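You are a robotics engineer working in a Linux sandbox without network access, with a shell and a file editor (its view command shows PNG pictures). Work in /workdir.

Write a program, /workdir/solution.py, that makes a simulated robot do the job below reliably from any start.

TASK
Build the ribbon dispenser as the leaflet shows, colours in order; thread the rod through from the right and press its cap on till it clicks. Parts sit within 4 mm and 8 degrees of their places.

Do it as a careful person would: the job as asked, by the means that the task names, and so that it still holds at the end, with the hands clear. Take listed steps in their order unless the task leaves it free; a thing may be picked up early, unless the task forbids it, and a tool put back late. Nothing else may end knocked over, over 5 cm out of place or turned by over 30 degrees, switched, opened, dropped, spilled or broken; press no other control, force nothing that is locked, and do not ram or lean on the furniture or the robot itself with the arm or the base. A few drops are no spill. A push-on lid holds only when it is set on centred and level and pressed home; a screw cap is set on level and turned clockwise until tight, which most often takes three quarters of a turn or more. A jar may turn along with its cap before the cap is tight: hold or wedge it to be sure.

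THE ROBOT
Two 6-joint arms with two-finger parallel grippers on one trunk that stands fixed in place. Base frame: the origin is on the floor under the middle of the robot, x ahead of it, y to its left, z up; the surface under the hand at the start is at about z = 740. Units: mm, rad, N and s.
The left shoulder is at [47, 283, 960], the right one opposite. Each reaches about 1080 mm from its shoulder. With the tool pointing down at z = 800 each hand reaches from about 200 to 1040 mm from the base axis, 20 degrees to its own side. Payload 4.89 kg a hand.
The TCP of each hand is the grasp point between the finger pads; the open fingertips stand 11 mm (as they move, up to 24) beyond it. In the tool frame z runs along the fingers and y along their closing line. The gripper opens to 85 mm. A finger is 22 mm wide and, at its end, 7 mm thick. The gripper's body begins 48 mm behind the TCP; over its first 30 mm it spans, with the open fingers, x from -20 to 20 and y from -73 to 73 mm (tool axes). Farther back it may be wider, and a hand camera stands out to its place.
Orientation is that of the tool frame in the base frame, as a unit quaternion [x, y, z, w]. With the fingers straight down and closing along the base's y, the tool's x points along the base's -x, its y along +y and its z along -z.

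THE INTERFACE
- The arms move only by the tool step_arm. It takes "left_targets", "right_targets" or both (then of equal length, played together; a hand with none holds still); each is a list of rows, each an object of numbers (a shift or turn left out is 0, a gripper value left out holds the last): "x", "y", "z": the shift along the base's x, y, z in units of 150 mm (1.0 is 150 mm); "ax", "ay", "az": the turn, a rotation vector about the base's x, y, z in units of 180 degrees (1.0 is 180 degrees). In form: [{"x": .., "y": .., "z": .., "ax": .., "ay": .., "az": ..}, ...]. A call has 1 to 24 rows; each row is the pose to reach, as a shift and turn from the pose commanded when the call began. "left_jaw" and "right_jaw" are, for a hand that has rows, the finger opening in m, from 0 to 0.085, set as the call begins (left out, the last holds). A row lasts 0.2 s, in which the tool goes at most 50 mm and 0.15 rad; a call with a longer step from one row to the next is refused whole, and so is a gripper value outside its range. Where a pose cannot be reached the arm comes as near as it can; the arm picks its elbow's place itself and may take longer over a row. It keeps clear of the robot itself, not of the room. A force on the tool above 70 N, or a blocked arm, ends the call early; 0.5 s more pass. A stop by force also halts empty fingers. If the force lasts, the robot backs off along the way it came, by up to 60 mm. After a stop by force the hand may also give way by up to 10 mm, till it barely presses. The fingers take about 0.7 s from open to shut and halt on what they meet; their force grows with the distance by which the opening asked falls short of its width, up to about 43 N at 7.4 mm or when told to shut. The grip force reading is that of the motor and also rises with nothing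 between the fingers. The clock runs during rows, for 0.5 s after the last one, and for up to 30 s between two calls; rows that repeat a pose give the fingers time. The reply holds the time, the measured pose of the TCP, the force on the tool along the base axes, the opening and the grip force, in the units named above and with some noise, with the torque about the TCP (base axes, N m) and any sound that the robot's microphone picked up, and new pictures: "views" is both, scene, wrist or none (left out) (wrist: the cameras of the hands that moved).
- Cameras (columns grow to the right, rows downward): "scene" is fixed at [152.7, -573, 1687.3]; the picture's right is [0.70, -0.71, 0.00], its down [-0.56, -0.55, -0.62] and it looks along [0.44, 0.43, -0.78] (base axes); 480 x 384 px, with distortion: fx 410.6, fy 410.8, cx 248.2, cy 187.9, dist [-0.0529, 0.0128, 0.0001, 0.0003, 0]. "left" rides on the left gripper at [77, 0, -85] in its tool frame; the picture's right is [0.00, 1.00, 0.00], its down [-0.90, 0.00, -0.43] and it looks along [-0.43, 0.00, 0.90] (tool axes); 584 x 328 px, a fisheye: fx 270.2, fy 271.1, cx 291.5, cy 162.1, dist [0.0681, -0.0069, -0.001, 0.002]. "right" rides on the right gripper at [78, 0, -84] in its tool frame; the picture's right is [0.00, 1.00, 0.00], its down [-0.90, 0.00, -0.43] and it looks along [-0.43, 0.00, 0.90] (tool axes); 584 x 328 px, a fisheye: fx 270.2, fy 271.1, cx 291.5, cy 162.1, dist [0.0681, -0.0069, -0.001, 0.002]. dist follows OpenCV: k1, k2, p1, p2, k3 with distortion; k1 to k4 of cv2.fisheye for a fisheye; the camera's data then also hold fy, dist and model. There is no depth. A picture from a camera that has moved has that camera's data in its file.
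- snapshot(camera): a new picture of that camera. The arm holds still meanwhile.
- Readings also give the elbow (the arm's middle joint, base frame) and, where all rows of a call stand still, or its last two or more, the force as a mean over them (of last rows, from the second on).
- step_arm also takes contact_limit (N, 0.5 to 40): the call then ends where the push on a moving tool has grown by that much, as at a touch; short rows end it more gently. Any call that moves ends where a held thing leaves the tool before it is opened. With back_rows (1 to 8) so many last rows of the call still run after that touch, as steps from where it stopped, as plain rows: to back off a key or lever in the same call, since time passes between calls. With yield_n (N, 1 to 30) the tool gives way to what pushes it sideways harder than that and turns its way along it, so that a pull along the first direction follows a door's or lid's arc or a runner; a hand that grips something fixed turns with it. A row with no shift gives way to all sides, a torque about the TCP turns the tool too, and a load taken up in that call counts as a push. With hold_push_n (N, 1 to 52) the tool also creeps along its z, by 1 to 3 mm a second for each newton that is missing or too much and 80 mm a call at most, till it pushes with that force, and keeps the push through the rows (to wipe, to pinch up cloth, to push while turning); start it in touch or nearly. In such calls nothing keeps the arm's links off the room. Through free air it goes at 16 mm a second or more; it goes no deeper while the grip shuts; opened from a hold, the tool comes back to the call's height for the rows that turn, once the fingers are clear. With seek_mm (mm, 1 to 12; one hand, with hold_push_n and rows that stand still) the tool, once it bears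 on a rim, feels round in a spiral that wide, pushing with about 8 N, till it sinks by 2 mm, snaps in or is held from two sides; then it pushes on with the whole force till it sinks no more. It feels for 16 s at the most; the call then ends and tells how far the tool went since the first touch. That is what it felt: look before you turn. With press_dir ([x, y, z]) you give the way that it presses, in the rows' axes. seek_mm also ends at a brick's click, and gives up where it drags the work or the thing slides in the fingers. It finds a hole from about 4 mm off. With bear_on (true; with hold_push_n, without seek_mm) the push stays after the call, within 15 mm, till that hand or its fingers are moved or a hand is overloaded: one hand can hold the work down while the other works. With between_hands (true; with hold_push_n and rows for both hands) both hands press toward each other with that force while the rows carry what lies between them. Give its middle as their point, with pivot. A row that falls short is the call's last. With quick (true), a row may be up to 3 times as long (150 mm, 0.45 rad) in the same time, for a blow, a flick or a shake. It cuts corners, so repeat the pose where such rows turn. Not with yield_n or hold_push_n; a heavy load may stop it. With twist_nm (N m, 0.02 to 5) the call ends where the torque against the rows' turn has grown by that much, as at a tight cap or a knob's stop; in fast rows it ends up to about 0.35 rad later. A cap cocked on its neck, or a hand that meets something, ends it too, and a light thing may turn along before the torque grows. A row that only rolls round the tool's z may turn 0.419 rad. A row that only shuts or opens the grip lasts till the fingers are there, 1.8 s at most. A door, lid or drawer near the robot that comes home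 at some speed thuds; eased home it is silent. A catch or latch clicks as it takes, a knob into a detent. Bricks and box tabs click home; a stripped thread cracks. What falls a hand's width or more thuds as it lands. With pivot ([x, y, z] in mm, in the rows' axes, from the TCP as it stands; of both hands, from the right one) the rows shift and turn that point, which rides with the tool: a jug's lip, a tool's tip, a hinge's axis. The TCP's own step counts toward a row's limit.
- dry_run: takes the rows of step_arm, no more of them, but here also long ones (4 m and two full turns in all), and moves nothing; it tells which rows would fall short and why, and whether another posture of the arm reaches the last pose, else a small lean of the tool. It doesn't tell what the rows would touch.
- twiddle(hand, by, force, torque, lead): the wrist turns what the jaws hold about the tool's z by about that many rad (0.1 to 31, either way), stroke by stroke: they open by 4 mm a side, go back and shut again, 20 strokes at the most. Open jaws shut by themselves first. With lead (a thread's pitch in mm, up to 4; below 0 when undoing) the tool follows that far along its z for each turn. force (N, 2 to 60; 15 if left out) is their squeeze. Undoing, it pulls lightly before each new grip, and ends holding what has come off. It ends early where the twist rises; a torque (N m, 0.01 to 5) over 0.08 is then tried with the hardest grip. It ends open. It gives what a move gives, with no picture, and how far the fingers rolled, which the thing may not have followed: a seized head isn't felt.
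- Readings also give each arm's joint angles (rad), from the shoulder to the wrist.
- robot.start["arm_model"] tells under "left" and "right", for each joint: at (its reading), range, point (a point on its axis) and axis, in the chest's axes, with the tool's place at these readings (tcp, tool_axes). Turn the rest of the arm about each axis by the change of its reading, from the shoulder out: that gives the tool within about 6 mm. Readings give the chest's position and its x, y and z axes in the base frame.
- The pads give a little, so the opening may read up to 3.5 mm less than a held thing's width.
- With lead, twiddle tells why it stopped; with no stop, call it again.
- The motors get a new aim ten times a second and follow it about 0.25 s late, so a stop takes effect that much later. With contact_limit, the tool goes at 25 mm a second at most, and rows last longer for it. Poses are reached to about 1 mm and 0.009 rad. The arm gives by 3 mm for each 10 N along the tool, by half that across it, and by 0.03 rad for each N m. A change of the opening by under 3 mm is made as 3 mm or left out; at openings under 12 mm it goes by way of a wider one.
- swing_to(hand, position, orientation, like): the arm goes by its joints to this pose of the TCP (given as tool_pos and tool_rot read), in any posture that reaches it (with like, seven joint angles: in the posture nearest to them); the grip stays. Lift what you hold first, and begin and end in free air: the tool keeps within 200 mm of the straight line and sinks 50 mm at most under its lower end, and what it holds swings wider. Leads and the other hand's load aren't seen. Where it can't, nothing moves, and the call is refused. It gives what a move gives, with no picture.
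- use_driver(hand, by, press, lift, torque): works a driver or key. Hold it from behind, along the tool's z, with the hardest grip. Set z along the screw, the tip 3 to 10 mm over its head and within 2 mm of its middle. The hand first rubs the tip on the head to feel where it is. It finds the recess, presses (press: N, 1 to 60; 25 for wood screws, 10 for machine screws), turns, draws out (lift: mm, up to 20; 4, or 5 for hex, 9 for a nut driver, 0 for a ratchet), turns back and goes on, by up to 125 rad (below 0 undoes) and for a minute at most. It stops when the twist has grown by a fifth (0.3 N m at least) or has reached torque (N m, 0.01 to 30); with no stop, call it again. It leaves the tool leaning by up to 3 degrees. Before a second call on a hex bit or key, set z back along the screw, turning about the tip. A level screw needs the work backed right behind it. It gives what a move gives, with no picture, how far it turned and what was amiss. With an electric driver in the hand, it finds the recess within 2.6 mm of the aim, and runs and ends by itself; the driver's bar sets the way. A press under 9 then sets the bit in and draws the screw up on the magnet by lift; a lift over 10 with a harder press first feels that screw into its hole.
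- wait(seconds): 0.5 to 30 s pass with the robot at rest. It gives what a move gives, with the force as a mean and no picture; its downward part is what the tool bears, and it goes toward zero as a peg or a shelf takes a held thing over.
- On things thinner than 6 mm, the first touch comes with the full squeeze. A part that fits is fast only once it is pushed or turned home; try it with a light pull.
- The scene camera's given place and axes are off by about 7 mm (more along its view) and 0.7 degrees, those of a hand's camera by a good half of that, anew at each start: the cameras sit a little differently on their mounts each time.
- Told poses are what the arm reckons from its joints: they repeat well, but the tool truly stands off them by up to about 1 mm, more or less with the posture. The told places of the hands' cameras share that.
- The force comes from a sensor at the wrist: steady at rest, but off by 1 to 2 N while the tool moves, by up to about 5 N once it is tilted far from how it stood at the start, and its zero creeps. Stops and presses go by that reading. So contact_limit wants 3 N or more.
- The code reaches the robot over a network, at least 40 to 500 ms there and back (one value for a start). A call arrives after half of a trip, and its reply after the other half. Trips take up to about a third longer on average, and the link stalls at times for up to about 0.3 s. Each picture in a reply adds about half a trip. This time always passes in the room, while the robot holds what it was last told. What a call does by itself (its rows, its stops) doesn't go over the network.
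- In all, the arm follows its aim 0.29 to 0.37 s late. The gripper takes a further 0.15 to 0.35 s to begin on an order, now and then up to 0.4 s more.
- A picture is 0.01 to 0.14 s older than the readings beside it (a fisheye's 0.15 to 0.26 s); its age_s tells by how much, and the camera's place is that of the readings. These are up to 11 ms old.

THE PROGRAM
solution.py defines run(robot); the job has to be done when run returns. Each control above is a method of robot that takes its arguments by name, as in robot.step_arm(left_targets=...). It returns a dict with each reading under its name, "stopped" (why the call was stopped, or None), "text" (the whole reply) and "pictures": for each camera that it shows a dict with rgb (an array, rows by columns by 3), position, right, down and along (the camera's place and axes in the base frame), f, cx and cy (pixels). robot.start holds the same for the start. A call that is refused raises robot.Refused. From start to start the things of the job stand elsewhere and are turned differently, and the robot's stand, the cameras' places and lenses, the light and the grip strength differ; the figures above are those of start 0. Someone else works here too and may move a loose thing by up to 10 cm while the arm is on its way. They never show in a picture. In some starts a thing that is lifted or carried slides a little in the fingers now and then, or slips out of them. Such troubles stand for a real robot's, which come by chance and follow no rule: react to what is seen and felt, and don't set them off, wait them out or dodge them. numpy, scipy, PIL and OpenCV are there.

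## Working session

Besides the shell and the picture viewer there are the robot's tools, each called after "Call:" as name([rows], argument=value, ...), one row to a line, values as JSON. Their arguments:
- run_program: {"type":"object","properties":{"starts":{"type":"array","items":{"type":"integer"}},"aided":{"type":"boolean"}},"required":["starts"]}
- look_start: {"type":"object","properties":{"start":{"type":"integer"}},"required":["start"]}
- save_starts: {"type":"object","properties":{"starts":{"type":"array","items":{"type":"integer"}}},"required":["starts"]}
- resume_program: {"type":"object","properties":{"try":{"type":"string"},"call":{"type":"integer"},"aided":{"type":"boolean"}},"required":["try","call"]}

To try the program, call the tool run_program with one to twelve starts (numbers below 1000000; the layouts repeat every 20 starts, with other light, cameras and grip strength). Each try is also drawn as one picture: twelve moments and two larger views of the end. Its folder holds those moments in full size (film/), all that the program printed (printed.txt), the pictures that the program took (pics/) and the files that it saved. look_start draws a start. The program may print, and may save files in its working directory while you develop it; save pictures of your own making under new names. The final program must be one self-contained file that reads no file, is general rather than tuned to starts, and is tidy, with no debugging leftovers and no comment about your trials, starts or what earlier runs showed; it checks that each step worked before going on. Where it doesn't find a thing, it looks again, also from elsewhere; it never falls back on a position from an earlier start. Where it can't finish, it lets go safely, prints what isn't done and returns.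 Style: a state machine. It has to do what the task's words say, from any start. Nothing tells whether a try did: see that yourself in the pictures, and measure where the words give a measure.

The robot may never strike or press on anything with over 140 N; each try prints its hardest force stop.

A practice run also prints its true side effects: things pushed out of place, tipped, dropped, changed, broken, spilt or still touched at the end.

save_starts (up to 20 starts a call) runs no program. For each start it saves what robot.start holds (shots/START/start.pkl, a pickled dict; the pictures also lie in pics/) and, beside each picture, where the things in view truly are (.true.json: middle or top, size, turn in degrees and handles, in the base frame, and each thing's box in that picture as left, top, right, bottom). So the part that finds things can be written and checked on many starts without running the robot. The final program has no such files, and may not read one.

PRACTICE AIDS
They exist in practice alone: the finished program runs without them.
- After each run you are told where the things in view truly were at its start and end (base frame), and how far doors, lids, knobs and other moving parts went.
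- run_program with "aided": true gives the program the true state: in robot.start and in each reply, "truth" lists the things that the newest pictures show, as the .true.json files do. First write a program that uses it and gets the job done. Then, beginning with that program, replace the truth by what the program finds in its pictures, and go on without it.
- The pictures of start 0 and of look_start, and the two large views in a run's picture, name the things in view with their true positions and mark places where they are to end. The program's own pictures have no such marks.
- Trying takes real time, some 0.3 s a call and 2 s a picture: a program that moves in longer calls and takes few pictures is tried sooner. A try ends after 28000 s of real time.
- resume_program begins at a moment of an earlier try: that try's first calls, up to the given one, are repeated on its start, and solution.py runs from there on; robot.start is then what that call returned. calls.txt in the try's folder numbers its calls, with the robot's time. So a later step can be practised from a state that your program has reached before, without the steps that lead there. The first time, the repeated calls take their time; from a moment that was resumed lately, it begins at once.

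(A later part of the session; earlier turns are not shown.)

```bash
cd /workdir && cat src/h_*.py
```

```text
# ====================================================================== seeing where things are

WORK_AREA = (350, 1050, -680, 600)


class Surveyor(Bench):
    """Keeps the known poses of things in step with what the cameras show."""

    def overview(self, x):
        views = []
        for yaw, stations in ((-80, ((self.left, 430), (self.right, -150))), (80, ((self.right, -430), (self.left, 150)))):
            for hand, y in stations:
                rotation = turn(Z, yaw) @ lean(-12)
                self.travel(hand, shift(*([x, y, 1200] - carry(rotation, CAMERA_IN_TOOL[:3, 3]))) @ rotation, 85)
            views += [self.left.look(), self.right.look()]
        return views

    def calibrate(self, hand, board, far_views):
        """Finds how the camera truly sits, from a board's edges and the fingertips."""
        self.park(hand.partner)
        views = [self.look_at(hand, carry(board.pose, [0, 0, BOARD_TOP]) + offset, yaw, tilt, distance)
                 for offset, distance, yaw, tilt in (([-20, 60, 0], 260, -60, -12), ([-70, 0, 0], 240, 0, 15),
                                                     ([-20, -60, 0], 260, 60, -12))]
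        used = views + [view for view in far_views if view.camera is hand.camera]
        fit = Fit(used, BOARD, board.pose, spread((8, 8, 0), (0, 0, 2))).refine((12, 10), hand.camera)
        fit.refine((8, 5, 3, 2), hand.camera).refine((4, 3, 2, 2), hand.camera, fingers=True)
        if fit.score < 0.62:
            raise Setback(f"the {board.name} does not fit the pictures")
        board.put(fit.pose)
        for view in used:
            view.free = view.free_pixels()
        return views

    def map_table(self, x):
        """Finds the leaflet, the boards and all parts, from a row of viewpoints so far ahead."""
        self.things, self.lost = [], []
        self.left.camera, self.right.camera = Camera(), Camera()
        views, yaws = self.overview(x), range(-120, -59, 3)
        self.things = [Thing("leaflet", LEAFLET, on_table(find(views, LEAFLET_STENCIL, (700, 1150, -400, 350), yaws)[1]))]
        self.boards = [Board(name, on_table(find(views, BOARD_STENCIL, area, yaws, self.shapes())[1]))
                       for name, area in (("divider board", (460, 920, 50, 540)), ("ribbon board", (460, 920, -560, -100)))]
        views += self.calibrate(self.left, self.boards[0], views) + self.calibrate(self.right, self.boards[1], views)
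        self.park(self.right)
        self.list_parts(*self.boards)
        self.things += [*self.plates, self.rod]
        for part in (*self.rolls, self.base, self.guide, self.cap):
            guesses = part.guesses(views, WORK_AREA, self.shapes())
            if guesses:
                where, part.freedom = min(guesses, key=lambda guess: abs(self.afloat(part, guess[0])) * (part is self.cap))
                part.put(where)
            else:
                self.lose(part, (self.boards[0].middle + self.boards[1].middle) / 2)
            self.things.append(part)
        self.things += [*self.boards, Thing("cradles", CRADLES, self.boards[1].pose).attach(self.boards[1])]
        self.front = front_edge(views[:4], self.shapes())

    def list_parts(self, dividers, ribbons):
        self.base, self.cap, self.guide = Base(self.left), Cap(self.left), Guide(self.left)
        plates = [Plate("end plate", END_PLATE, walnut, self.left, x) for x in (END_X, -END_X)]
        plates += [Plate("divider", DIVIDER, wood, self.left, x) for x in DIVIDER_XS]
        self.plates = [plate.stand_on(dividers, shift(*stand, BOARD_TOP - SLOT_DEPTH))
                       for plate, stand in zip(plates, END_PLATE_STANDS + DIVIDER_STANDS)]
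        self.rolls = [Roll(colour, self.right) for colour in ROLL_XS]
        self.rod = Rod(self.right).stand_on(ribbons, shift(*ROD_STAND))
        for part in (*self.plates, *self.rolls, self.guide):
            part.niches.append((self.base, part.seat))
        self.parts = [self.base, *self.plates, *self.rolls, self.rod, self.cap, self.guide]

    def lose(self, part, near=None):
        """Notes that a part has to be searched for."""
        part.put(part.pose if near is None else part.shape.standing(part.rests[0], self.ground(near)))
        part.freedom = part.loose(part.pose)
        if part not in self.lost:
            self.lost.append(part)

    # ---- parts at rest

    def afloat(self, part, where):
        """How high a part's bottom is over the ground under its middle."""
        return part.shape.bottom(where) - self.ground(carry(where, part.shape.middle))[2]

    def gap_round(self, part, where, limit=40.0, without=()):
        """The least distance of a part at a pose from the other things; negative where it is in one."""
        others = self.shapes([part, *self.riders(part), *without])
        return min(room_between(part.shape, where, shape, other, limit) for shape, other in others)

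    def fit(self, part, views, guess, freedom, play=1.0):
        riders = self.riders(part)
        blockers = self.shapes([part, *riders]) + [(rider.shape, guess @ rider.place) for rider in riders]
        return Fit(views, part.shape, guess, freedom, blockers, play).solve()

    def hunt(self, part, views, centre, reach):
        """Fits of a part at the places and attitudes where edges suggest that it may have landed."""
        covers = self.shapes([part, *self.riders(part), self.base, *self.boards])
        tried = []
        for where in EdgeField(views, centre, reach, part.shape, covers).poses(part.landings()):
            middle = carry(where, part.shape.middle)
            alike = [other for other in tried if np.linalg.norm(carry(other, part.shape.middle) - middle) < 20]
            if len(tried) < 14 and len(alike) < 5 and all(apart(where, other)[1] > 20 for other in alike) \
                    and self.gap_round(part, where) > -5:
                tried.append(where)
        fits = [self.fit(part, views, where, part.loose(where)) for where in tried]
        return [fit for fit in fits if fit.count > 0.15 * len(part.shape.points) and self.gap_round(part, fit.pose) > -4
                and part.shape.bottom(fit.pose) > TABLE_Z - 5]

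    def settle(self, part, fit):
        """Takes a fit as a part's pose; or the part as lying flat on the ground, if that fits about as well."""
        where = part.squared(fit.pose)
        part.put(where)
        part.freedom = 0.7 * part.loose(where)
        up = min((rest[2, :3] for rest in part.rests), key=lambda up: angle_between(up, where[2, :3]))
        if angle_between(up, where[2, :3]) < 20 and abs(self.afloat(part, where)) < 9:
            rotation = swing(where[:3, :3] @ up, Z) @ pose(rotation=where[:3, :3])
            lying = part.shape.standing(rotation, self.ground(part.middle))
            flat_fit = self.fit(part, fit.views, lying, part.planar(lying))
            if flat_fit.score > fit.score - 0.06 and self.gap_round(part, flat_fit.pose) > -2.5:
                part.put(flat_fit.pose)
                part.freedom = flat_fit.freedom

    def find_part(self, part, centre, distance=220.0, reach=130.0):
        """Looks at a place from three sides and updates the pose of a part that is near it. Returns the pictures."""
        def near(where):
            return np.linalg.norm(carry(where, part.shape.middle) - centre) < reach

        hand = min((self.left, self.right), key=lambda hand: (hand.load is self.rod, hand.load is not None,
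                                                              -hand.sign * centre[1] - 400 * (hand is part.hand)))
        views = self.look_round(hand, centre, ((-45, -8), (0, 22), (45, -8)), distance)
        covers = self.shapes([part, *self.riders(part), *self.boards])
        guesses = part.guesses(views, around(centre, reach), covers)
        guesses += [(part.pose, part.freedom)] * bool(part.parent is None and near(part.pose))
        niches = {self.fit(part, views, owner.pose @ place, part.snug): owner
                  for owner, place in part.niches if near(owner.pose @ place)}
        fits = list(filter(part.looks_right, [*niches, *(self.fit(part, views, *guess) for guess in guesses)]))
        if all(fit.score < part.good_fit + 0.08 for fit in fits):
            fits += filter(part.looks_right, self.hunt(part, views, centre, reach))
        if not fits:
            raise Lost(part)
        best = max(fits, key=lambda fit: fit.merit + 0.05 * (fit in niches))
        if best in niches:
            part.put(best.pose, niches[best])
            part.freedom = part.snug
        else:
            self.settle(part, best)
        return views

    def tell_cap_ends(self, views):
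        """The cap's ends have nearly the same outline. A clear sight of either one tells which is open."""
        cap, axis = self.cap, self.cap.pose[:3, 2]
        yaws = sorted(wrap(np.degrees(np.arctan2(axis[1], axis[0])) + np.array([0, 180])), key=abs)
        for view in chain(views, (self.look_at(cap.hand, cap.middle, yaw, -38, 170) for yaw in yaws)):
            end = np.sign(axis @ (view.pose[:3, 3] - cap.middle))
            rim, middle = (carry(cap.pose @ shift(z=10 * end), np.pad(arc(radius), ((0, 0), (0, 1)))) for radius in (6.5, 1.5))
            if angle_between(end * axis, view.pose[:3, 3] - cap.middle) < 58 and view.sees(rim, self.shapes([cap])).all():
                hollow = np.median(view.tones_at(rim)[:, 0]) - np.median(view.tones_at(middle)[:, 0]) > 0.22
                if hollow == (end > 0):
                    cap.put(cap.pose @ turn(Y, 180))
                return

    def track(self, thing, views):
        """Updates the pose of the base or of a board from pictures. Returns these, lined up with it."""
        for scale in (1, 4):
            fit = self.fit(thing, views, thing.pose, scale * thing.planar(thing.pose))
            if fit.score > thing.good_fit:
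                thing.put(fit.pose)
                return fit.views
        raise Lost(thing)

    # ---- parts in a hand or in their seats

    def watch(self, part):
        """Both cameras measure a held part against the base."""
        hand, other = part.hand, part.hand.partner
        nose, mouth = part.watch_points
        point = (carry(part.pose, nose) + carry(self.base.pose, mouth)) / 2
        closes_lengthwise = abs(hand.pose[:3, 1] @ self.base.pose[:3, 0]) > 0.7
        yaw = yaw_of(self.base.pose) + 90 - other.sign * (90 if closes_lengthwise else 10)
        side_view = self.look(other) if other.load else self.look_at(other, point, yaw, part.watch_tilt, 200)
        views = self.track(self.base, [self.look(hand), side_view])
        near, far = (self.fit(part, views, part.pose, scale * part.slip_freedom(), 0.2) for scale in (1, 3))
        fit = far if far.score > near.score + 0.08 else near
        if fit.score < part.good_fit - 0.1:
            raise Setback(f"the {part.name} is not seen in the fingers")
        part.put(fit.pose, hand)

    def seated(self, part, views):
        """Whether pictures show a part in its seat, rather than somewhere near it."""
        seat = self.base.pose @ part.seat
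        play = np.c_[spread((0.7, 0.7, 0.7), (1.2, 1.2, 1.2), shift(*part.shape.middle)), np.r_[part.seat[0, :3], 0, 0, 0]]
        there, near = (self.fit(part, views, seat, freedom, 0.2) for freedom in (play, part.loose(seat)))
        return there.score > 0.48 and there.merit > near.merit - 0.12

    def look_round_base(self):
        hand = self.right if self.left.load else self.left
        angles = [(yaw_of(self.base.pose) + yaw, -20) for yaw in (45, 135)]
        return self.track(self.base, self.look_round(hand, self.base.middle + 25 * Z, angles, 230))


# ====================================================================== planning

class Grasp(NamedTuple):
    """A hand with a hold, turned by one of the part's symmetries."""

    merit: float
    hand: Hand
    hold: Hold
    symmetry: np.ndarray

    def tool(self, where):
        return where @ self.symmetry @ self.hold.tool


def above(tool, height=55.0):
    """The pose from which open fingers sink round a part."""
    closing = tool[:3, 1]
    return shift(*(height * unit(Z - closing * closing[2]))) @ tool


class Planner(Surveyor):
    """Chooses grasps, and places to put things."""

    BEST_MERIT = 27.0

    def movable(self, hand, part):
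        """What is no obstacle to a hand that goes for a part."""
        return [part, *self.riders(part)] + [hand.partner] * (hand.partner.load is None)

    def rate(self, hand, part, tool, hold):
        """How good a tool pose at a part is, by room and reach; None where it is impossible."""
        if angle_between(tool[:3, 2], -Z) > 72 or abs(tool[2, 1]) > 0.72:
            return None
        ease = min(hand.posture(where)[0] for where in (tool, above(tool)))
        without, lows, rooms = self.movable(hand, part), [], []
        checks = [(lows, tool, gap, 0, 3) for gap in (hold.width, hold.opening)]
        checks += [(rooms, way, hold.opening, 2, 15) for way in straight(tool, above(tool), 12)]
        for found, where, gap, least, enough in checks:
            found.append(self.room(hand, where, gap, without, enough) if ease > 0 else least)
            if found[-1] <= least:
                return None
        return min(rooms) + 2 * min(lows) + 0.05 * min(ease, 120) - 0.02 * abs(hand.roll(tool)) - hold.cost

    def grasps(self, hand, part, where, holds):
        """The possible grasps of a part at a pose, for the holds in their order."""
        for hold, symmetry in product(holds, part.symmetries):
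            merit = self.rate(hand, part, where @ symmetry @ hold.tool, hold)
            if merit is not None:
                yield Grasp(merit, hand, hold, symmetry)

    def best_grasp(self, hand, part, where, holds):
        best = None
        for hold in sorted(holds, key=lambda hold: hold.cost):
            if best is None or best.merit < self.BEST_MERIT - hold.cost - 5:
                found = list(self.grasps(hand, part, where, [hold])) + [best] * (best is not None)
                best = max(found, key=lambda grasp: grasp.merit, default=None)
        return best

    def seating_holds(self, part, seat):
        """The holds with which its hand can bring a part to a pose and let go."""
        hand, without = part.hand, self.movable(part.hand, part)
        out = shift(*(part.show * self.base.pose[:3, :3] @ part.way_out))
        return [hold for hold in part.holds if angle_between((seat @ hold.tool)[:3, 2], -Z) < 65
                and min(hand.posture(way @ seat @ hold.tool)[0] for way in (EYE, out)) > 0
                and min(self.room(hand, seat @ hold.tool, hold.width + more, without, 2) for more in (0, 10)) > 1]

    def spots(self, part):
        """Clear points of the table or of a board, well apart, the best first."""
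        points = np.array([self.ground(point) for point in product(range(480, 831, 25), range(-480, 481, 25), [TABLE_Z])])
        rooms = np.full(len(points), 120.0)
        for shape, where in self.shapes([part, *self.boards]):
            for solid in shape.solids:
                rooms = np.minimum(rooms, solid.distance(carry(inverse(where), points + 10 * Z)))
        merits = rooms - 0.12 * part.remoteness(points)
        usable = (abs(self.off_boards(points)) > 45) & (points[:, 0] - np.polyval(self.front, points[:, 1]) > 70) & (rooms > 45)
        chosen = []
        for point in points[usable][np.argsort(-merits[usable])]:
            if all(np.linalg.norm(point - other) > 60 for other in chosen):
                chosen.append(point)
        return chosen[:12]

    def clearance(self, part, where):
        """How far a part at a pose is from other things, and from the edges of the table and the boards."""
        skin = carry(where, part.shape.skin)
        off = self.off_boards(skin)
        return min(max(off.min() + 12, 16 - off.max()), (skin[:, 0] - np.polyval(self.front, skin[:, 1])).min() - 10,
                   self.gap_round(part, where, 40, self.boards))

    def free_hands(self, part):
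        return [hand for hand in (part.hand, part.hand.partner) if not hand.load]

    def plan_shift(self, part, seating):
        """A grasp of an awkwardly lying part, and a pose to give it from which it can go to its seat."""
        picks = [self.best_grasp(hand, part, part.pose, [hold]) for hand in self.free_hands(part) for hold in part.holds]
        picks = sorted((pick for pick in picks if pick), key=lambda pick: -pick.merit)
        for rest, spot, spin in product(part.rests[:2] if picks else [], self.spots(part), spins(20)):
            where = part.shape.standing(spin @ rest, spot)
            nearby = (part.shape.standing(turn(Z, yaw) @ spin @ rest, spot) for yaw in (0, -8, 8))
            if self.clearance(part, where) >= 20 and all(any(self.grasps(part.hand, part, near, seating)) for near in nearby):
                for pick in picks:
                    put = self.best_grasp(pick.hand, part, where, [pick.hold])
                    if put:
                        return pick, where @ put.symmetry
        return None, None

    def push_line(self, part, way, height, spin):
        """Poses of shut fingers, with their tips at a height, that come up behind a part and push it along a way."""
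        length, direction = np.linalg.norm(way), unit(way)
        facing = swing(X, direction) @ spin @ DOWN @ shift(z=-finger_reach(0))
        line = [shift(*(np.r_[part.middle[:2], height] + along * direction)) @ facing
                for along in np.arange(-part.shape.radius - 24, length, 3)]
        touching = [room_between(gripper_shape(0), tool, part.shape, part.pose, 1) < -1 for tool in line]
        first = int(np.argmax(touching))
        return line[first - 3:first + int(length / 3)] if first >= 3 else []

    def plan_push(self, part):
        """For a part that no hold can reach: a hand, and the poses with which it pushes the part into the open."""
        raised = shift(z=3) @ part.pose
        least = min(self.gap_round(part, raised), 0) - 1
        ways = [length * (self.base.pose @ spin)[:3, 0] for spin in spins(18) for length in (25, 50, 80)]
        ways = [way for way in ways
                if all(self.gap_round(part, step @ raised, 1) > least for step in straight(EYE, shift(*way), 6))]
        ways.sort(key=lambda way: 0.1 * part.remoteness(part.middle + way) - self.clearance(part, shift(*way) @ part.pose))
        heights = TABLE_Z + 1.5 + np.array([0, BOARD_TOP, BASE_TOP, BASE_TOP + 8])
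        for way, height, hand, spin in product(ways, heights, self.free_hands(part), spins(90)):
            line = self.push_line(part, way, height, spin)
            if line and all(hand.posture(tool)[0] > 5 and self.room(hand, tool, 0, self.movable(hand, part), 2) > 1
                            for tool in line[::2] + straight(line[0], above(line[0]), 15)):
                return hand, line
        raise Setback(f"no way to take the {part.name}")

    def plan(self, part, seat):
        """A grasp, if there is one, and where to set the part down first, if it cannot go straight to its seat."""
        seating = self.seating_holds(part, seat)
        grasp = self.best_grasp(part.hand, part, part.pose, seating)
        return (grasp, None) if grasp else self.plan_shift(part, seating)

    def seat_tool(self, part, out=0.0):
        """The tool pose at which a held part stands so far out of its seat."""
        return self.base.pose @ shift(*(out * part.way_out)) @ part.seat @ inverse(part.place)

    def turning_poses(self, roll):
        """Tool poses that turn a held roll from flat to upright, low over a place to the right of the base."""
        hand, attitude = roll.parent, pose(rotation=roll.seat[:3, :3]) @ inverse(roll.place)
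        for height, x in product((45, 60, 80, 100, 120), (150, 180)):
            poses = [self.base.pose @ shift(x, SLOT_Y, height) @ turn(Y, tilt) @ attitude for tilt in (-90, -60, -30, 0)]
            if all(hand.posture(tool)[0] > 5 and self.room(hand, tool, without=[hand.partner], limit=15) >= 15 for tool in poses):
                return poses[0], poses[-1]
        return ()

    # ---- a site for the base

    def ease_at(self, site):
        """How well the hands reach all seats with the base at a site."""
        parts = (*self.plates[:2], self.rolls[0], self.rolls[-1], self.rod, self.cap, self.guide)
        return min(part.hand.posture(site @ shift(*(out * part.way_out)) @ part.seat @ part.holds[0].tool)[0]
                   for part in parts for out in (0, part.show))

    def site_merit(self, site):
        """Rates a place for the base: on the table, clear of the boards, with room round it and within reach."""
        corners = carry(site, BASE.solids[0].corners)
        room = min(40, (corners[:, 0] - np.polyval(self.front, corners[:, 1])).min())
        for shape, where in self.shapes([self.base]):
            between = room_between(BASE, site, shape, where, 120)
            if shape in (BOARD, CRADLES) and site is self.base.pose:
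                continue
            if between < 5:
                return -np.inf
            room = min(room, between + {BOARD: 25, CRADLES: 25, LEAFLET: -70}.get(shape, 0))
        ease = self.ease_at(site)
        if room < 5 or ease < 12:
            return -np.inf
        return room + 0.3 * min(ease, 60) - 0.3 * abs(wrap(yaw_of(site) + 90)) - 0.05 * abs(site[0, 3] - 640)

    def choose_site(self):
        """Where the base is to stand, facing the robot; None where it is well placed as it is."""
        here = self.base.pose
        middle = (self.boards[0].middle + self.boards[1].middle) / 2
        sites = [flat(middle[0] + dx, middle[1] + dy, TABLE_Z, yaw)
                 for dx in range(-200, 121, 20) for dy in range(-80, 121, 20) for yaw in (-105, -90, -75)]
        merits = [self.site_merit(site) - 0.03 * apart(site, here)[0] for site in sites]
        level = apart(here, flat(*here[:2, 3], TABLE_Z, yaw_of(here))) < (0.5, 0.5)
        if level and abs(wrap(yaw_of(here) + 90)) < 22 and self.site_merit(here) > max(max(merits) - 20, 0):
            return None
        if max(merits) == -np.inf:
            raise Setback("no room for the base")
        return sites[int(np.argmax(merits))]
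```

```bash
cd /workdir && cat src/i_*.py; cat dbg.py
```

```text
# ====================================================================== the state machine

State = Enum("State", "SURVEY NEXT SEARCH LOCATE PUSH TAKE LIFT MOVE_BASE SET_DOWN CARRY LINE_UP LOWER THREAD PRESS RELEASE "
                      "VERIFY FREE_ROD INSPECT RECOVER GIVE_UP DONE")


class Job(Planner):
    """Each state is the method of that name, and returns the state that follows."""

    PATIENCE = 16  # grasps and setbacks, for one part

    def __init__(self, robot):
        super().__init__(robot)
        self.refusal = robot.Refused
        self.parts, self.part, self.views = [], None, []
        self.hand = None  # the one that works on the part
        self.spot = None  # where the part is to be set down, if not in its seat
        self.trouble, self.attempts = None, 0

    def work(self, state=State.SURVEY):
        while state is not State.DONE:
            if self.attempts > self.PATIENCE and state is State.NEXT:
                state = State.GIVE_UP
            try:
                state = getattr(self, state.name.lower())()
            except (Setback, self.refusal) as trouble:
                print(f"{state.name}: {trouble}")
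                self.trouble, state = trouble, State.DONE if state is State.GIVE_UP else State.RECOVER

    # ---- finding

    def survey(self):
        self.map_table((660, 600, 720)[self.attempts % 3])
        return State.NEXT

    def next(self):
        """Picks the step that the state of the work calls for."""
        part = next((part for part in self.parts if not part.done), None)
        if part is not self.part:
            self.part, self.attempts = part, 0
        if self.lost:
            return State.SEARCH
        if self.cap.done and self.right.load is self.rod:
            return State.FREE_ROD
        if part is None:
            return State.INSPECT
        if part.parent is self.base:
            return State.VERIFY
        if not isinstance(part.parent, Hand):
            return State.LOCATE
        if part is self.base:
            return State.MOVE_BASE
        return State.CARRY if self.spot is None else State.SET_DOWN

    def search(self):
        """Looks for a lost thing where it was last known, and then all over the table."""
        thing = self.lost[0]
        last = self.ground(thing.middle)
        places = [np.array([x, y, TABLE_Z]) for x in (540, 790) for y in (-440, -170, 100, 370)]
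        for centre in [last] + sorted(places, key=lambda place: np.linalg.norm(place - last)):
            with suppress(Lost, NoWay):
                self.find_part(thing, centre, 290, 160)
                self.lost.remove(thing)
                return State.NEXT
        self.attempts += 5
        raise Setback(f"the {thing.name} is nowhere on the table")

    def locate(self):
        part = self.part
        in_its_stand = part in self.plates and part.parent is not None
        self.views = [] if in_its_stand else self.find_part(part, part.middle)
        if part.parent is self.base:
            return State.VERIFY
        if part is self.cap:
            self.tell_cap_ends(self.views)
        if part is self.base:
            part.seat = self.choose_site()
            if part.seat is None:
                part.done = True
                return State.NEXT
        return State.TAKE

    # ---- taking

    def push(self):
        part = self.part
        hand, line = self.plan_push(part)
        self.travel(hand, above(line[0]), 0)
        self.make_way(hand, line[::5], margin=8)
        if hand.feel(line[0], 4, 3) < 2:
            hand.feel(line[-1], 4, 3)
            hand.slide(line[0], 6)
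        hand.rise(55)
        self.lose(part)
        return State.NEXT

    def take(self):
        part = self.part
        self.attempts += 1
        grasp, self.spot = self.plan(part, part.seat if part is self.base else self.base.pose @ part.seat)
        if grasp is None:
            return State.PUSH
        self.hand, part.hold = hand, hold = grasp.hand, grasp.hold
        self.travel(hand, above(grasp.tool(part.pose)), hold.opening)
        view = self.look(hand)
        if part in self.plates and part.parent:
            self.track(part.parent, [view])
        fit = self.fit(part, self.views + [view], part.pose, part.freedom)
        latest = Fit([view], part.shape, fit.pose, part.freedom / 3, fit.blockers).refine()
        if latest.score < part.good_fit - 0.1 and latest.count > 15:
            raise Lost(part)
        part.put(fit.pose, part.parent)
        tool = grasp.tool(part.pose)
        self.make_way(hand, [tool], margin=8)
        hand.slide(above(tool))
        if hand.feel(tool, 6, 4) > 4:
            raise Lost(part)
        hand.unloaded = hand.force
        hand.grip(0)
        if not max(hold.width - 5, 1.5) < hand.gap < hold.width + 2.5:
            hand.grip(hold.opening)
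            raise Lost(part)
        part.parent, part.place, hand.load = hand, inverse(hold.tool), part
        if part is self.rod and max(apart(hand.aim, self.seat_tool(part, self.short_of_seat(part)))) < 6:
            return State.THREAD
        return State.MOVE_BASE if part is self.base else State.LIFT

    def lift(self):
        """Draws a part up. Where it jams in a slot and takes its stand along, it is eased loose first."""
        hand = self.hand
        low = hand.aim
        for _ in range(4):
            if hand.feel(shift(z=14) @ low, 3.5, 2.5) < 2 and hand.force[2] - hand.unloaded[2] > -2:
                hand.rise(12)
                return State.NEXT
            hand.slide(low, 4)
            hand.wiggle()
        self.let_go(self.part, None)
        raise Lost(self.part)

    def let_go(self, part, parent):
        hand = part.parent
        part.attach(parent)
        hand.load = None
        hand.grip(part.hold.width + 12)
        hand.slide(above(hand.aim, 60), 15)

    def put_down(self, part, where):
        """Lowers a part that hangs over a place till it touches, and lets go."""
        hand = part.parent
        hand.feel(shift(z=-4) @ where @ inverse(part.place), 9 if part is self.base else 4, 2.0)
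        self.let_go(part, None)
        part.put(where)
        part.freedom = part.loose(where)

    def move_base(self):
        base, hand = self.base, self.base.hand
        start, goal = hand.aim, base.seat @ inverse(base.place)
        for height in (6, 22, 40, 60, 85):
            poses = hand.sweep(shift(z=height) @ start, shift(z=height) @ goal, 20)
            if all(self.room(hand, way, limit=6) > 4.5 for way in poses):
                break
        hand.rise(height, 5)
        hand.go([way for a, b in zip([hand.aim] + poses, poses) for way in straight(a, b, 12, 4.5)])
        self.put_down(base, base.seat)
        return State.LOCATE

    def set_down(self):
        self.travel(self.hand, shift(z=25) @ self.spot @ inverse(self.part.place))
        self.put_down(self.part, self.spot)
        return State.LOCATE

    # ---- putting in

    def carry(self):
        """Brings a part before its seat. A roll travels flat most of the way, as it would roll off if it fell upright."""
        part = self.part
        if part in self.rolls and part.pose[2, 2] > 0.7:
            with suppress(NoWay):
                for tool in self.turning_poses(part):
                    self.travel(self.hand, tool)
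        self.travel(self.hand, self.seat_tool(part, part.show))
        return State.LINE_UP

    def line_up(self):
        part, hand = self.part, self.hand
        self.watch(part)
        self.make_way(hand, straight(hand.aim, self.seat_tool(part), 30), margin=12)
        hand.slide(self.seat_tool(part, part.show))
        hand.slide(self.seat_tool(part, part.depth + 9), 8)
        return {self.rod: State.THREAD, self.cap: State.PRESS}.get(part, State.LOWER)

    def short_of_seat(self, part):
        return (self.base.pose[:3, :3] @ part.way_out) @ (part.parent.pose - self.seat_tool(part))[:3, 3]

    def back_out(self, part, why):
        self.hand.feel(self.seat_tool(part, part.depth + 9), 8, 3)
        self.hand.slide(self.seat_tool(part, part.show))
        raise Setback(f"the {part.name} {why}")

    def lower(self):
        part, hand = self.part, self.hand
        across, along = self.base.pose[:3, :2].T
        for size in (1.0, 1.6, 2.3, None):
            hand.feel(self.seat_tool(part, -3), 4, 2.5 if part in self.rolls else 1.2)
            if self.short_of_seat(part) < 3:
                return State.RELEASE
            if size is None or part in self.rolls or self.short_of_seat(part) > part.depth + 3:
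                self.back_out(part, "does not go in")
            hand.rub(size * across, min(size, 1.2) * along)

    def thread(self):
        """Feeds the rod in more gently than the base would slide. Where it catches, it tries beside that line."""
        part, hand = self.part, self.hand
        for y, z in ((0, 0), (0, 1.7), (0, -1.7), (1.7, 0), (-1.7, 0)):
            beside = shift(*self.base.pose[:3, :3] @ [0, y, z])
            if y or z:
                hand.feel(beside @ self.seat_tool(part, self.short_of_seat(part) + 6), 8, 2)
            if hand.feel(beside @ self.seat_tool(part), 3.5, 2) < 3:
                self.track(self.base, [self.look(hand), self.look(hand.partner)])
                if self.short_of_seat(part) < 3:
                    part.done = True
                    return State.NEXT
        self.back_out(part, "does not go through")

    def press(self):
        """Presses the cap on the rod, whose head the other hand still holds."""
        part, hand = self.part, self.hand
        if self.right.load and self.short_of_seat(self.rod) > 1.5:
            self.right.feel(self.seat_tool(self.rod), 3.5, 2)
        clicked = False
        for _ in range(3):
            hand.feel(self.seat_tool(part, -25), 11, 1.2)
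            clicked = "snap" in str(hand.reply.get("heard"))
            if clicked or self.short_of_seat(part) > 5:
                break
        if not clicked:
            hand.slide(self.seat_tool(part, max(0, self.short_of_seat(part))), 2)
            if hand.feel(self.seat_tool(part, part.depth + 9), 6, 1.2) < 6:
                self.back_out(part, "neither clicks nor holds")
        hand.slide(self.seat_tool(part, -1), 2)
        part.done = True
        return State.RELEASE

    def release(self):
        self.let_go(self.part, self.base)
        self.part.place = self.part.seat
        return State.NEXT

    def verify(self):
        part = self.part
        part.place = part.seat
        if not self.seated(part, self.track(self.base, [self.look(self.left), self.look(self.right)])) \
                and not self.seated(part, self.look_round_base()):
            raise Lost(part)
        part.done = True
        return State.NEXT

    def free_rod(self):
        self.right.feel(self.seat_tool(self.rod, 0.5), 4, 1)
        self.let_go(self.rod, self.base)
        return State.NEXT

    # ---- ending

    def inspect(self):
        self.park(self.right)
        views = self.look_round_base()
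        in_sight = [part for part in self.parts[1:] if part.shape is not DIVIDER]
        doubtful = [part.name for part in in_sight if not self.seated(part, views)]
        self.park(self.left)
        print("Not seen in place: " + ", ".join(doubtful) if doubtful else "The dispenser is built.")
        return State.DONE

    def recover(self):
        """Takes stock after a setback: what is lost, and what the hands still hold."""
        self.attempts += 1
        if self.attempts > 2 * self.PATIENCE:
            return State.GIVE_UP
        if self.front is None:
            return State.SURVEY
        if isinstance(self.trouble, Lost):
            self.lose(self.trouble.thing)
        for hand in (self.left, self.right):
            hand.send([hand.aim] * 5)
            if hand.load and hand.gap < 1.5:
                self.lose(hand.load)
                hand.load = None
            if not hand.load and hand.pose[2, 3] < TABLE_Z + 110:
                hand.slide(above(hand.aim), 12)
        return State.NEXT

    def give_up(self):
        print("Not done:", ", ".join(part.name for part in self.parts if not part.done) or "the last check" if self.parts
              else "nothing was found")
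        for hand in (self.left, self.right):
            part = hand.load
            if part and not part.done:
                rotation = pose(rotation=part.pose[:3, :3])
                where = part.shape.standing(rotation, self.spots(part)[0])
                self.travel(hand, shift(z=30) @ where @ inverse(part.place))
                self.put_down(part, where)
            elif part:
                self.let_go(part, self.base)
            self.park(hand)
        return State.DONE


def run(robot):
    Job(robot).work()


# ---------------- development wrapper (not part of the final program)
import pickle as _pickle, time as _time, traceback as _tb
_NAMES = {id(BOARD): 'divider board', id(BASE): 'dispenser base', id(END_PLATE): 'end plate', id(DIVIDER): 'plywood divider', id(ROLL): 'taped ribbon roll',
          id(ROD): 'headed rod', id(CAP): 'rod cap', id(GUIDE): 'ribbon guide'}
class _Rec:
    def __init__(s, r):
        s.r = r; s.start = r.start; s.Refused = r.Refused; s.log = []; s.n = 0; s.truth = []; s.keep('start', {}, r.start)
    def keep(s, name, kw, d):
        e = dict(d); e['pictures'] = {k: dict(p, rgb=None) for k, p in (d.get('pictures') or {}).items()}
        s.log.append((name, kw, e))
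        if d.get('pictures'): s.truth = d.get('truth') or []
        snd = [l for l in d.get('text', '').split('\n') if 'sound' in l.lower() or 'heard' in l.lower() or 'microphone' in l.lower()]
        if d.get('stopped') and 'as much as was asked' not in d['stopped'] or snd: print('   #%d' % s.n, str(d.get('stopped'))[:150], snd)
    def __getattr__(s, name):
        def call(**kw):
            s.n += 1
            try: d = getattr(s.r, name)(**kw)
            except s.Refused as e:
                s.log.append((name, kw, {'refused': str(e)})); raise
            s.keep(name, kw, d); return d
        return call
_REC = [None]; FITS = []
_solve = Fit.solve
def _logged(self):
    g = self.pose; _solve(self); rec = _REC[0]; name = _NAMES.get(id(self.shape))
    if name:
        m = carry(self.pose, self.shape.middle); ts = [t for t in rec.truth if t['name'] == name]; s = ''
        if ts:
            t = min(ts, key=lambda t: np.linalg.norm(m - t['centre']))
            s = 'err %s tilt %s' % (np.round(m - t['centre'], 1).tolist(), t['tilt'])
            if name in ('divider board', 'dispenser base', 'ribbon guide', 'end plate', 'plywood divider'): s += ' dyaw %.1f' % ((yaw_of(self.pose) - t['yaw'] + 90) % 180 - 90)
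        d = untwist(inverse(g) @ self.pose)
        print('     f%d #%d %s v%d sc %.2f n%d d%s r%s %s' % (len(FITS), rec.n, name.split()[-1], len(self.views), self.score, self.count, d[:3].round(1).tolist(), np.degrees(d[3:]).round(1).tolist(), s))
    FITS.append(self if getattr(rec.r, 'offline', False) is True else None)
    return self
Fit.solve = _logged
import io as _io, base64 as _b64, zlib as _zlib
_SHAPES = {k: v for k, v in globals().items() if isinstance(v, Shape) or k == 'EYE'}
class _P(_pickle.Pickler):
    def persistent_id(s, o):
        if isinstance(o, _Rec): return 'robot'
        if isinstance(o, type) and o is _REC[0].Refused: return 'refused'
        if isinstance(o, type) and globals().get(o.__name__) is o and o.__module__ == Job.__module__: return 'g:' + o.__name__
        if type(o) is type(unit): return next(('r:' + k for k, v in RIBBONS.items() if v is o), None) or ('g:' + o.__name__ if globals().get(o.__name__) is o else None)
        if isinstance(o, View) or isinstance(o, Exception) or isinstance(o, dict) and 'pictures' in o: return 'none'
        if isinstance(o, State): return 's:' + o.name
        return next(('g:' + k for k, v in _SHAPES.items() if v is o), None)
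class _U(_pickle.Unpickler):
    def persistent_load(s, k):
        return _REC[0] if k == 'robot' else _REC[0].Refused if k == 'refused' else None if k == 'none' else State[k[2:]] if k[0] == 's' else RIBBONS[k[2:]] if k[0] == 'r' else globals()[k[2:]]
CKPT = {}; JOB = [None]; _STATE = [None]
def _wrap(state):
    name = state.name.lower(); inner = getattr(Job, name)
    def outer(self):
        JOB[0] = self; rec = _REC[0]; _STATE[0] = name
        if name not in ('next',): print('#%d %s %s' % (rec.n, state.name, self.part.name if self.part else ''))
        if name not in ('survey', 'recover'):
            b = _io.BytesIO(); _P(b).dump((state, self)); CKPT.setdefault(rec.n, _zlib.compress(b.getvalue()))
        return inner(self)
    setattr(Job, name, outer)
for _s in State:
    if _s is not State.DONE: _wrap(_s)
FAULTS = 0; FIRST = [1, 1, 1, 7, 7, 12]
def _trace(name):
    inner = getattr(Hand, name)
    def outer(self, *a, **k):
        r = inner(self, *a, **k); job = JOB[0]
        if job and job.part and self.load is job.part and job.part is not job.base and _STATE[0] in ('lower', 'thread', 'press'):
            print('     %s short %.1f F %s %s' % (name, job.short_of_seat(job.part), (job.base.pose[:3, :3].T @ (self.force - self.unloaded)).round(1), self.reply.get('heard') or ''))
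        return r
    setattr(Hand, name, outer)
_trace('feel'); _trace('rub')
_go = Hand.go; _HIT = {}; _RNG = []
def _faulty(self, poses, jaw=None):
    job = JOB[0]
    if FAULTS and self.load is job.part and self.load and _STATE[0] in ('lift', 'carry', 'line_up'):
        if not _RNG: _RNG.append(np.random.default_rng(int(abs(job.boards[0].middle[0]) * 100000))); _RNG.append(_RNG[0].choice(FIRST))
        r = _RNG[0]; load = self.load; i = job.parts.index(load)
        if i not in _HIT:
            hit = i >= _RNG[1] and r.random() < FAULTS * (2 if i > 11 else 1)
            _HIT[i] = int(r.integers(0, 26 if i < 7 else 48 if i < 12 else (10, 24, 16)[i - 12])) if hit else 10 ** 6
        k = _HIT[i]; _HIT[i] -= len(poses)
        if 0 <= k < len(poses):
            if k: _go(self, poses[:k])
            at = load.middle.round(); self.load = None; self.send((poses[k:k + 3] + [poses[-1]] * 3)[:3], load.hold.width + 20); self.load = load; self.grip(0)
            print('FAULT: dropped', load.name, _STATE[0], 'row', k, 'of', len(poses), 'at', at, 'base', carry(inverse(job.base.pose), at).round(), 'up', load.pose[2, :3].round(1)); raise Setback('injected slip')
    return _go(self, poses, jaw)
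Hand.go = _faulty
_plan = Planner.plan
def _planned(self, part, seat):
    g, spot = _plan(self, part, seat)
    if g is None: print('     plan: none, up', part.pose[2, :3].round(2), part.middle.round()); return g, spot
    k = [h is g.hold for h in part.holds].index(True)
    if k > (part is self.rod) or spot is not None: print('     plan: hold', k, g.hand.side, 'merit %.0f' % g.merit, 'up', part.pose[2, :3].round(2), 'spot', None if spot is None else spot[:3, 3].round())
    return g, spot
Planner.plan = _planned
RESUME = None
def run(robot):
    rec = _REC[0] = _Rec(robot); t0 = _time.time(); c0 = _time.process_time()
    try:
        if RESUME:
            state, job = _U(_io.BytesIO(_zlib.decompress(_b64.b64decode(RESUME)))).load(); job.views = []; job.attempts = 0
            for h in (job.left, job.right): h.read(robot.start)
            globals().get('experiment', lambda job: job.work(state))(job)
        else: Job(rec).work()
    except Exception: print(_tb.format_exc()[-900:])
    print('END calls', rec.n, 'real %.0f cpu %.0f' % (_time.time() - t0, _time.process_time() - c0), 'clock', [e['clock'] for _, _, e in rec.log if 'clock' in e][-1])
    if getattr(robot, 'offline', False) is not True: print(' ' * 2450 + '.'); _pickle.dump(rec.log, open('log.pkl', 'wb')); _pickle.dump(CKPT, open('ckpt.pkl', 'wb'))
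```

```bash
cd /workdir && cat ev.py t23.py t24.py ed.py; ls runs | tail -20
```

```text
"""events(pattern, STATE) -> (run, call, job, views, truths) from checkpoints, with the current solution.py's code."""
import pickle,glob,io,zlib,re,numpy as np,cv2
from tools import sheet
ns={'__name__':'sol'}; exec(compile(open('/workdir/solution.py').read(),'solution.py','exec'),ns)
ns['Fit'].solve=ns['_solve']
globals().update({k:v for k,v in ns.items() if not k.startswith('__')}); __all__=None; del __all__
np.set_printoptions(precision=2,suppress=True,linewidth=200)
class _R:
    Refused=Exception; start={}
def runs(pat): return sorted(glob.glob(f'/workdir/runs/{pat}*'),key=lambda d:(d.split('_')[0],int(re.findall(r'\d+',d)[-1])))
def openrun(d):
    log=pickle.load(open(d+'/log.pkl','rb')); ck=pickle.load(open(d+'/ckpt.pkl','rb'))
    files={c:sorted(glob.glob(d+f'/pics/*_{c}.png'),key=lambda f:int(f.split('/')[-1].split('_')[0])) for c in ('left','right','scene')}
    for _,_,e in log:
        for c,p in e.get('pictures',{}).items(): p['file']=files[c].pop(0) if files[c] else None
    return log,ck
def getjob(ck,call):
    _REC[0]=_Rec(_R()); s,j=_U(io.BytesIO(zlib.decompress(ck[call]))).load(); j.left.partner,j.right.partner=j.right,j.left; return s,j
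def getview(job,e):
    (side,p),=e['pictures'].items(); h=getattr(job,side); o='left' if side=='right' else 'right'
    v=View(dict(p,rgb=cv2.imread(p['file'])[...,::-1]),h.camera,e[side+'_finger_gap']); v.side=side; v.truth=e.get('truth')
    v.blockers=[(gripper_shape(round(e[o+'_finger_gap'])),pose(e[o+'_tool_pos'],Rotation.from_quat(e[o+'_tool_rot']).as_matrix()))]
    for hh in (job.left,job.right): hh.read(e)
    return v
def events(pat,state,name=''):
    for d in runs(pat):
        try: log,ck=openrun(d)
        except FileNotFoundError: continue
        marks=[(int(m[1]),m[2],m[3]) for m in re.finditer(r'^#(\d+) (\w+) (.*)$',open(d+'/printed.txt').read(),re.M)]
        for (c,st,nm),(c2,_,_) in zip(marks,marks[1:]+[(len(log)-1,0,0)]):
            if st==state and re.search(name,nm):
                _,job=getjob(ck,c)
                if job.part is None or job.part.name!=nm: job.part=next(p for p in job.parts if not p.done)
                yield d.split('/')[-1],c,job,[getview(job,log[i][2]) for i in range(c+1,c2+1) if log[i][2].get('pictures')]
def draw(v,items,sc=2,crop=None,blockers=(),at=None):
    im=cv2.resize(v.rgb.clip(0,255).astype(np.uint8),None,fx=sc,fy=sc,interpolation=cv2.INTER_CUBIC); U=[]
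    for k,(sh,T) in enumerate(items):
        e=Edges(v,sh,T,list(blockers)+[it for j,it in enumerate(items) if j!=k],2)
        if not e.count: continue
        o,r=e.nearest(2)
        for u,oo,rr in zip(e.pixels,o,r):
            c=tuple(int(a) for a in np.round((u+.5)*sc-.5)); col=(0,255,255) if rr>.4 and abs(oo)<.8 else (255,0,255)
            cv2.rectangle(im,c,(c[0]+(sc>2),c[1]+(sc>2)),col,-1)
        if k==0: U=e.pixels
    if at is not None: U=v.project(np.array([at]))
    if crop is not None:
        m=((U.min(0)+U.max(0))/2*sc).astype(int) if len(U) else np.array(im.shape[1::-1])//2; w,h=crop
        x0=int(np.clip(m[0]-w//2,0,im.shape[1]-w)); y0=int(np.clip(m[1]-h//2,0,im.shape[0]-h)); im=im[y0:y0+h,x0:x0+w]
    return np.ascontiguousarray(im)
def label(im,s): cv2.putText(im,s,(3,14),0,.5,(0,0,255),1); return im
from ev import *
import sys
d=runs(sys.argv[1])[0]; log,ck=openrun(d); calls=[int(a) for a in sys.argv[2:]]
fs=[p['file'] for i in calls for p in log[i][2].get('pictures',{}).values()]
sheet(fs,'v/a.png',2,1.3)
# collect candidate fits of all SEARCH events with truth label and tones
from ev import *
import sys,pickle
out=[]
rng=np.random.default_rng(0)
def inner(shape):
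    p=shape.middle+rng.uniform(-1,1,(20000,3))*(shape.skin.max(0)-shape.middle)
    return p[np.min([s.distance(p) for s in shape.solids],0)<-1.5][:150]
for pat in sys.argv[2:]:
  last=None
  for run,c,job,views in events(pat,'SEARCH'):
    part=job.lost[0]
    if last==(run,part.name,1): continue
    last=(run,part.name,1) if last==(run,part.name,0) else (run,part.name,0)
    views=views[:2]
    if len(views)<2: continue
    centre=job.ground(part.middle)
    fits=job.hunt(part,views,centre,160)
    P=inner(part.shape)
    for f in fits:
        m=carry(f.pose,part.shape.middle)
        ts=[t for v in views for t in v.truth if t['name']==ns['_NAMES'][id(part.shape)]]
        d=min([np.linalg.norm(m-t['centre']) for t in ts],default=999)
        T=[]
        for v in f.views:
            pts=carry(f.pose,P); px=v.project(pts); ok=v.shows(px)
            for sh,w in f.blockers+v.blockers:
                b=inverse(w); ok[ok]=~sh.hides(carry(b,pts[ok]),carry(b,v.pose[:3,3]),0.8)
            T.append(v.sample(v.tones,px[:,None])[ok,0])
        out.append((run,c,part.name,f.score,f.count,d,np.concatenate(T),m))
    print(run,c,part.name,[(round(o[3],2),int(o[5])) for o in out[-len(fits):] if o[3]>.5] if fits else '',flush=True)
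pickle.dump(out,open(sys.argv[1],'wb'))
def sub(f,a,b,n=1):
    import glob; f=glob.glob('/workdir/src/'+f+'*')[0] if len(f)==1 else f
    s=open(f).read(); assert s.count(a)>=1,(f,a); s=s.replace(a,b) if n==0 else s.replace(a,b,n); open(f,'w').write(s)
def between(f,a,b,new):
    import glob; f=glob.glob('/workdir/src/'+f+'*')[0] if len(f)==1 else f
    s=open(f).read(); i=s.index(a); j=s.index(b,i) if b else len(s); open(f,'w').write(s[:i]+new+s[j:])
019_start19
019_start20
019_start22
019_start23
019_start4
019_start5
019_start7
019_start8
020_start24
020_start25
020_start26
020_start27
020_start28
020_start29
020_start30
020_start31
020_start33
020_start34
020_start35
020_start36
```

```bash
cd /workdir && grep -v "^     f\|^     feel\|^     rub" runs/020_start24/printed.txt | cut -c1-200 | head -90
```

```text
#0 SURVEY 
#25 LOCATE base
#31 TAKE base
#36 MOVE_BASE base
   #38 stopped in row 10 (left hand): the held thing left the tool; the commanded pose is now the measured one []
MOVE_BASE: the base slipped out of the fingers
#38 RECOVER base
   #39 stopped in row 2 (left hand): the held thing left the tool; the commanded pose is now the measured one []
RECOVER: the base slipped out of the fingers
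#39 RECOVER base
#42 SEARCH base
#48 LOCATE base
#54 LOCATE end plate
#54 TAKE end plate
#59 LIFT end plate
#61 CARRY end plate
#62 LINE_UP end plate
#67 LOWER end plate
#68 RELEASE end plate
#70 VERIFY end plate
#72 LOCATE end plate
#72 TAKE end plate
#77 LIFT end plate
#79 CARRY end plate
#80 LINE_UP end plate
#85 LOWER end plate
#86 RELEASE end plate
#88 VERIFY end plate
#90 LOCATE divider
#90 TAKE divider
#95 LIFT divider
#97 CARRY divider
#99 LINE_UP divider
#104 LOWER divider
#107 RELEASE divider
#109 VERIFY divider
#111 LOCATE divider
#111 TAKE divider
#116 LIFT divider
#118 CARRY divider
#120 LINE_UP divider
   #121 stopped in row 8 (left hand): the held thing left the tool; the commanded pose is now the measured one []
LINE_UP: the right arm did not get through (stopped in row 8 (left hand): the held thing left the tool; the commanded pose is now the measured one)
#121 RECOVER divider
#123 SEARCH divider
SEARCH: the divider is nowhere on the table
#175 RECOVER divider
#177 SEARCH divider
SEARCH: the divider is nowhere on the table
#229 RECOVER divider
#231 SEARCH divider
SEARCH: the divider is nowhere on the table
#283 RECOVER divider
#285 GIVE_UP divider
Not done: divider, divider, divider, white roll, green roll, red roll, yellow roll, purple roll, rod, cap, guide
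END calls 287 real 1268 cpu 358 clock 1031.7
                                                                                                                                                                                                        
```

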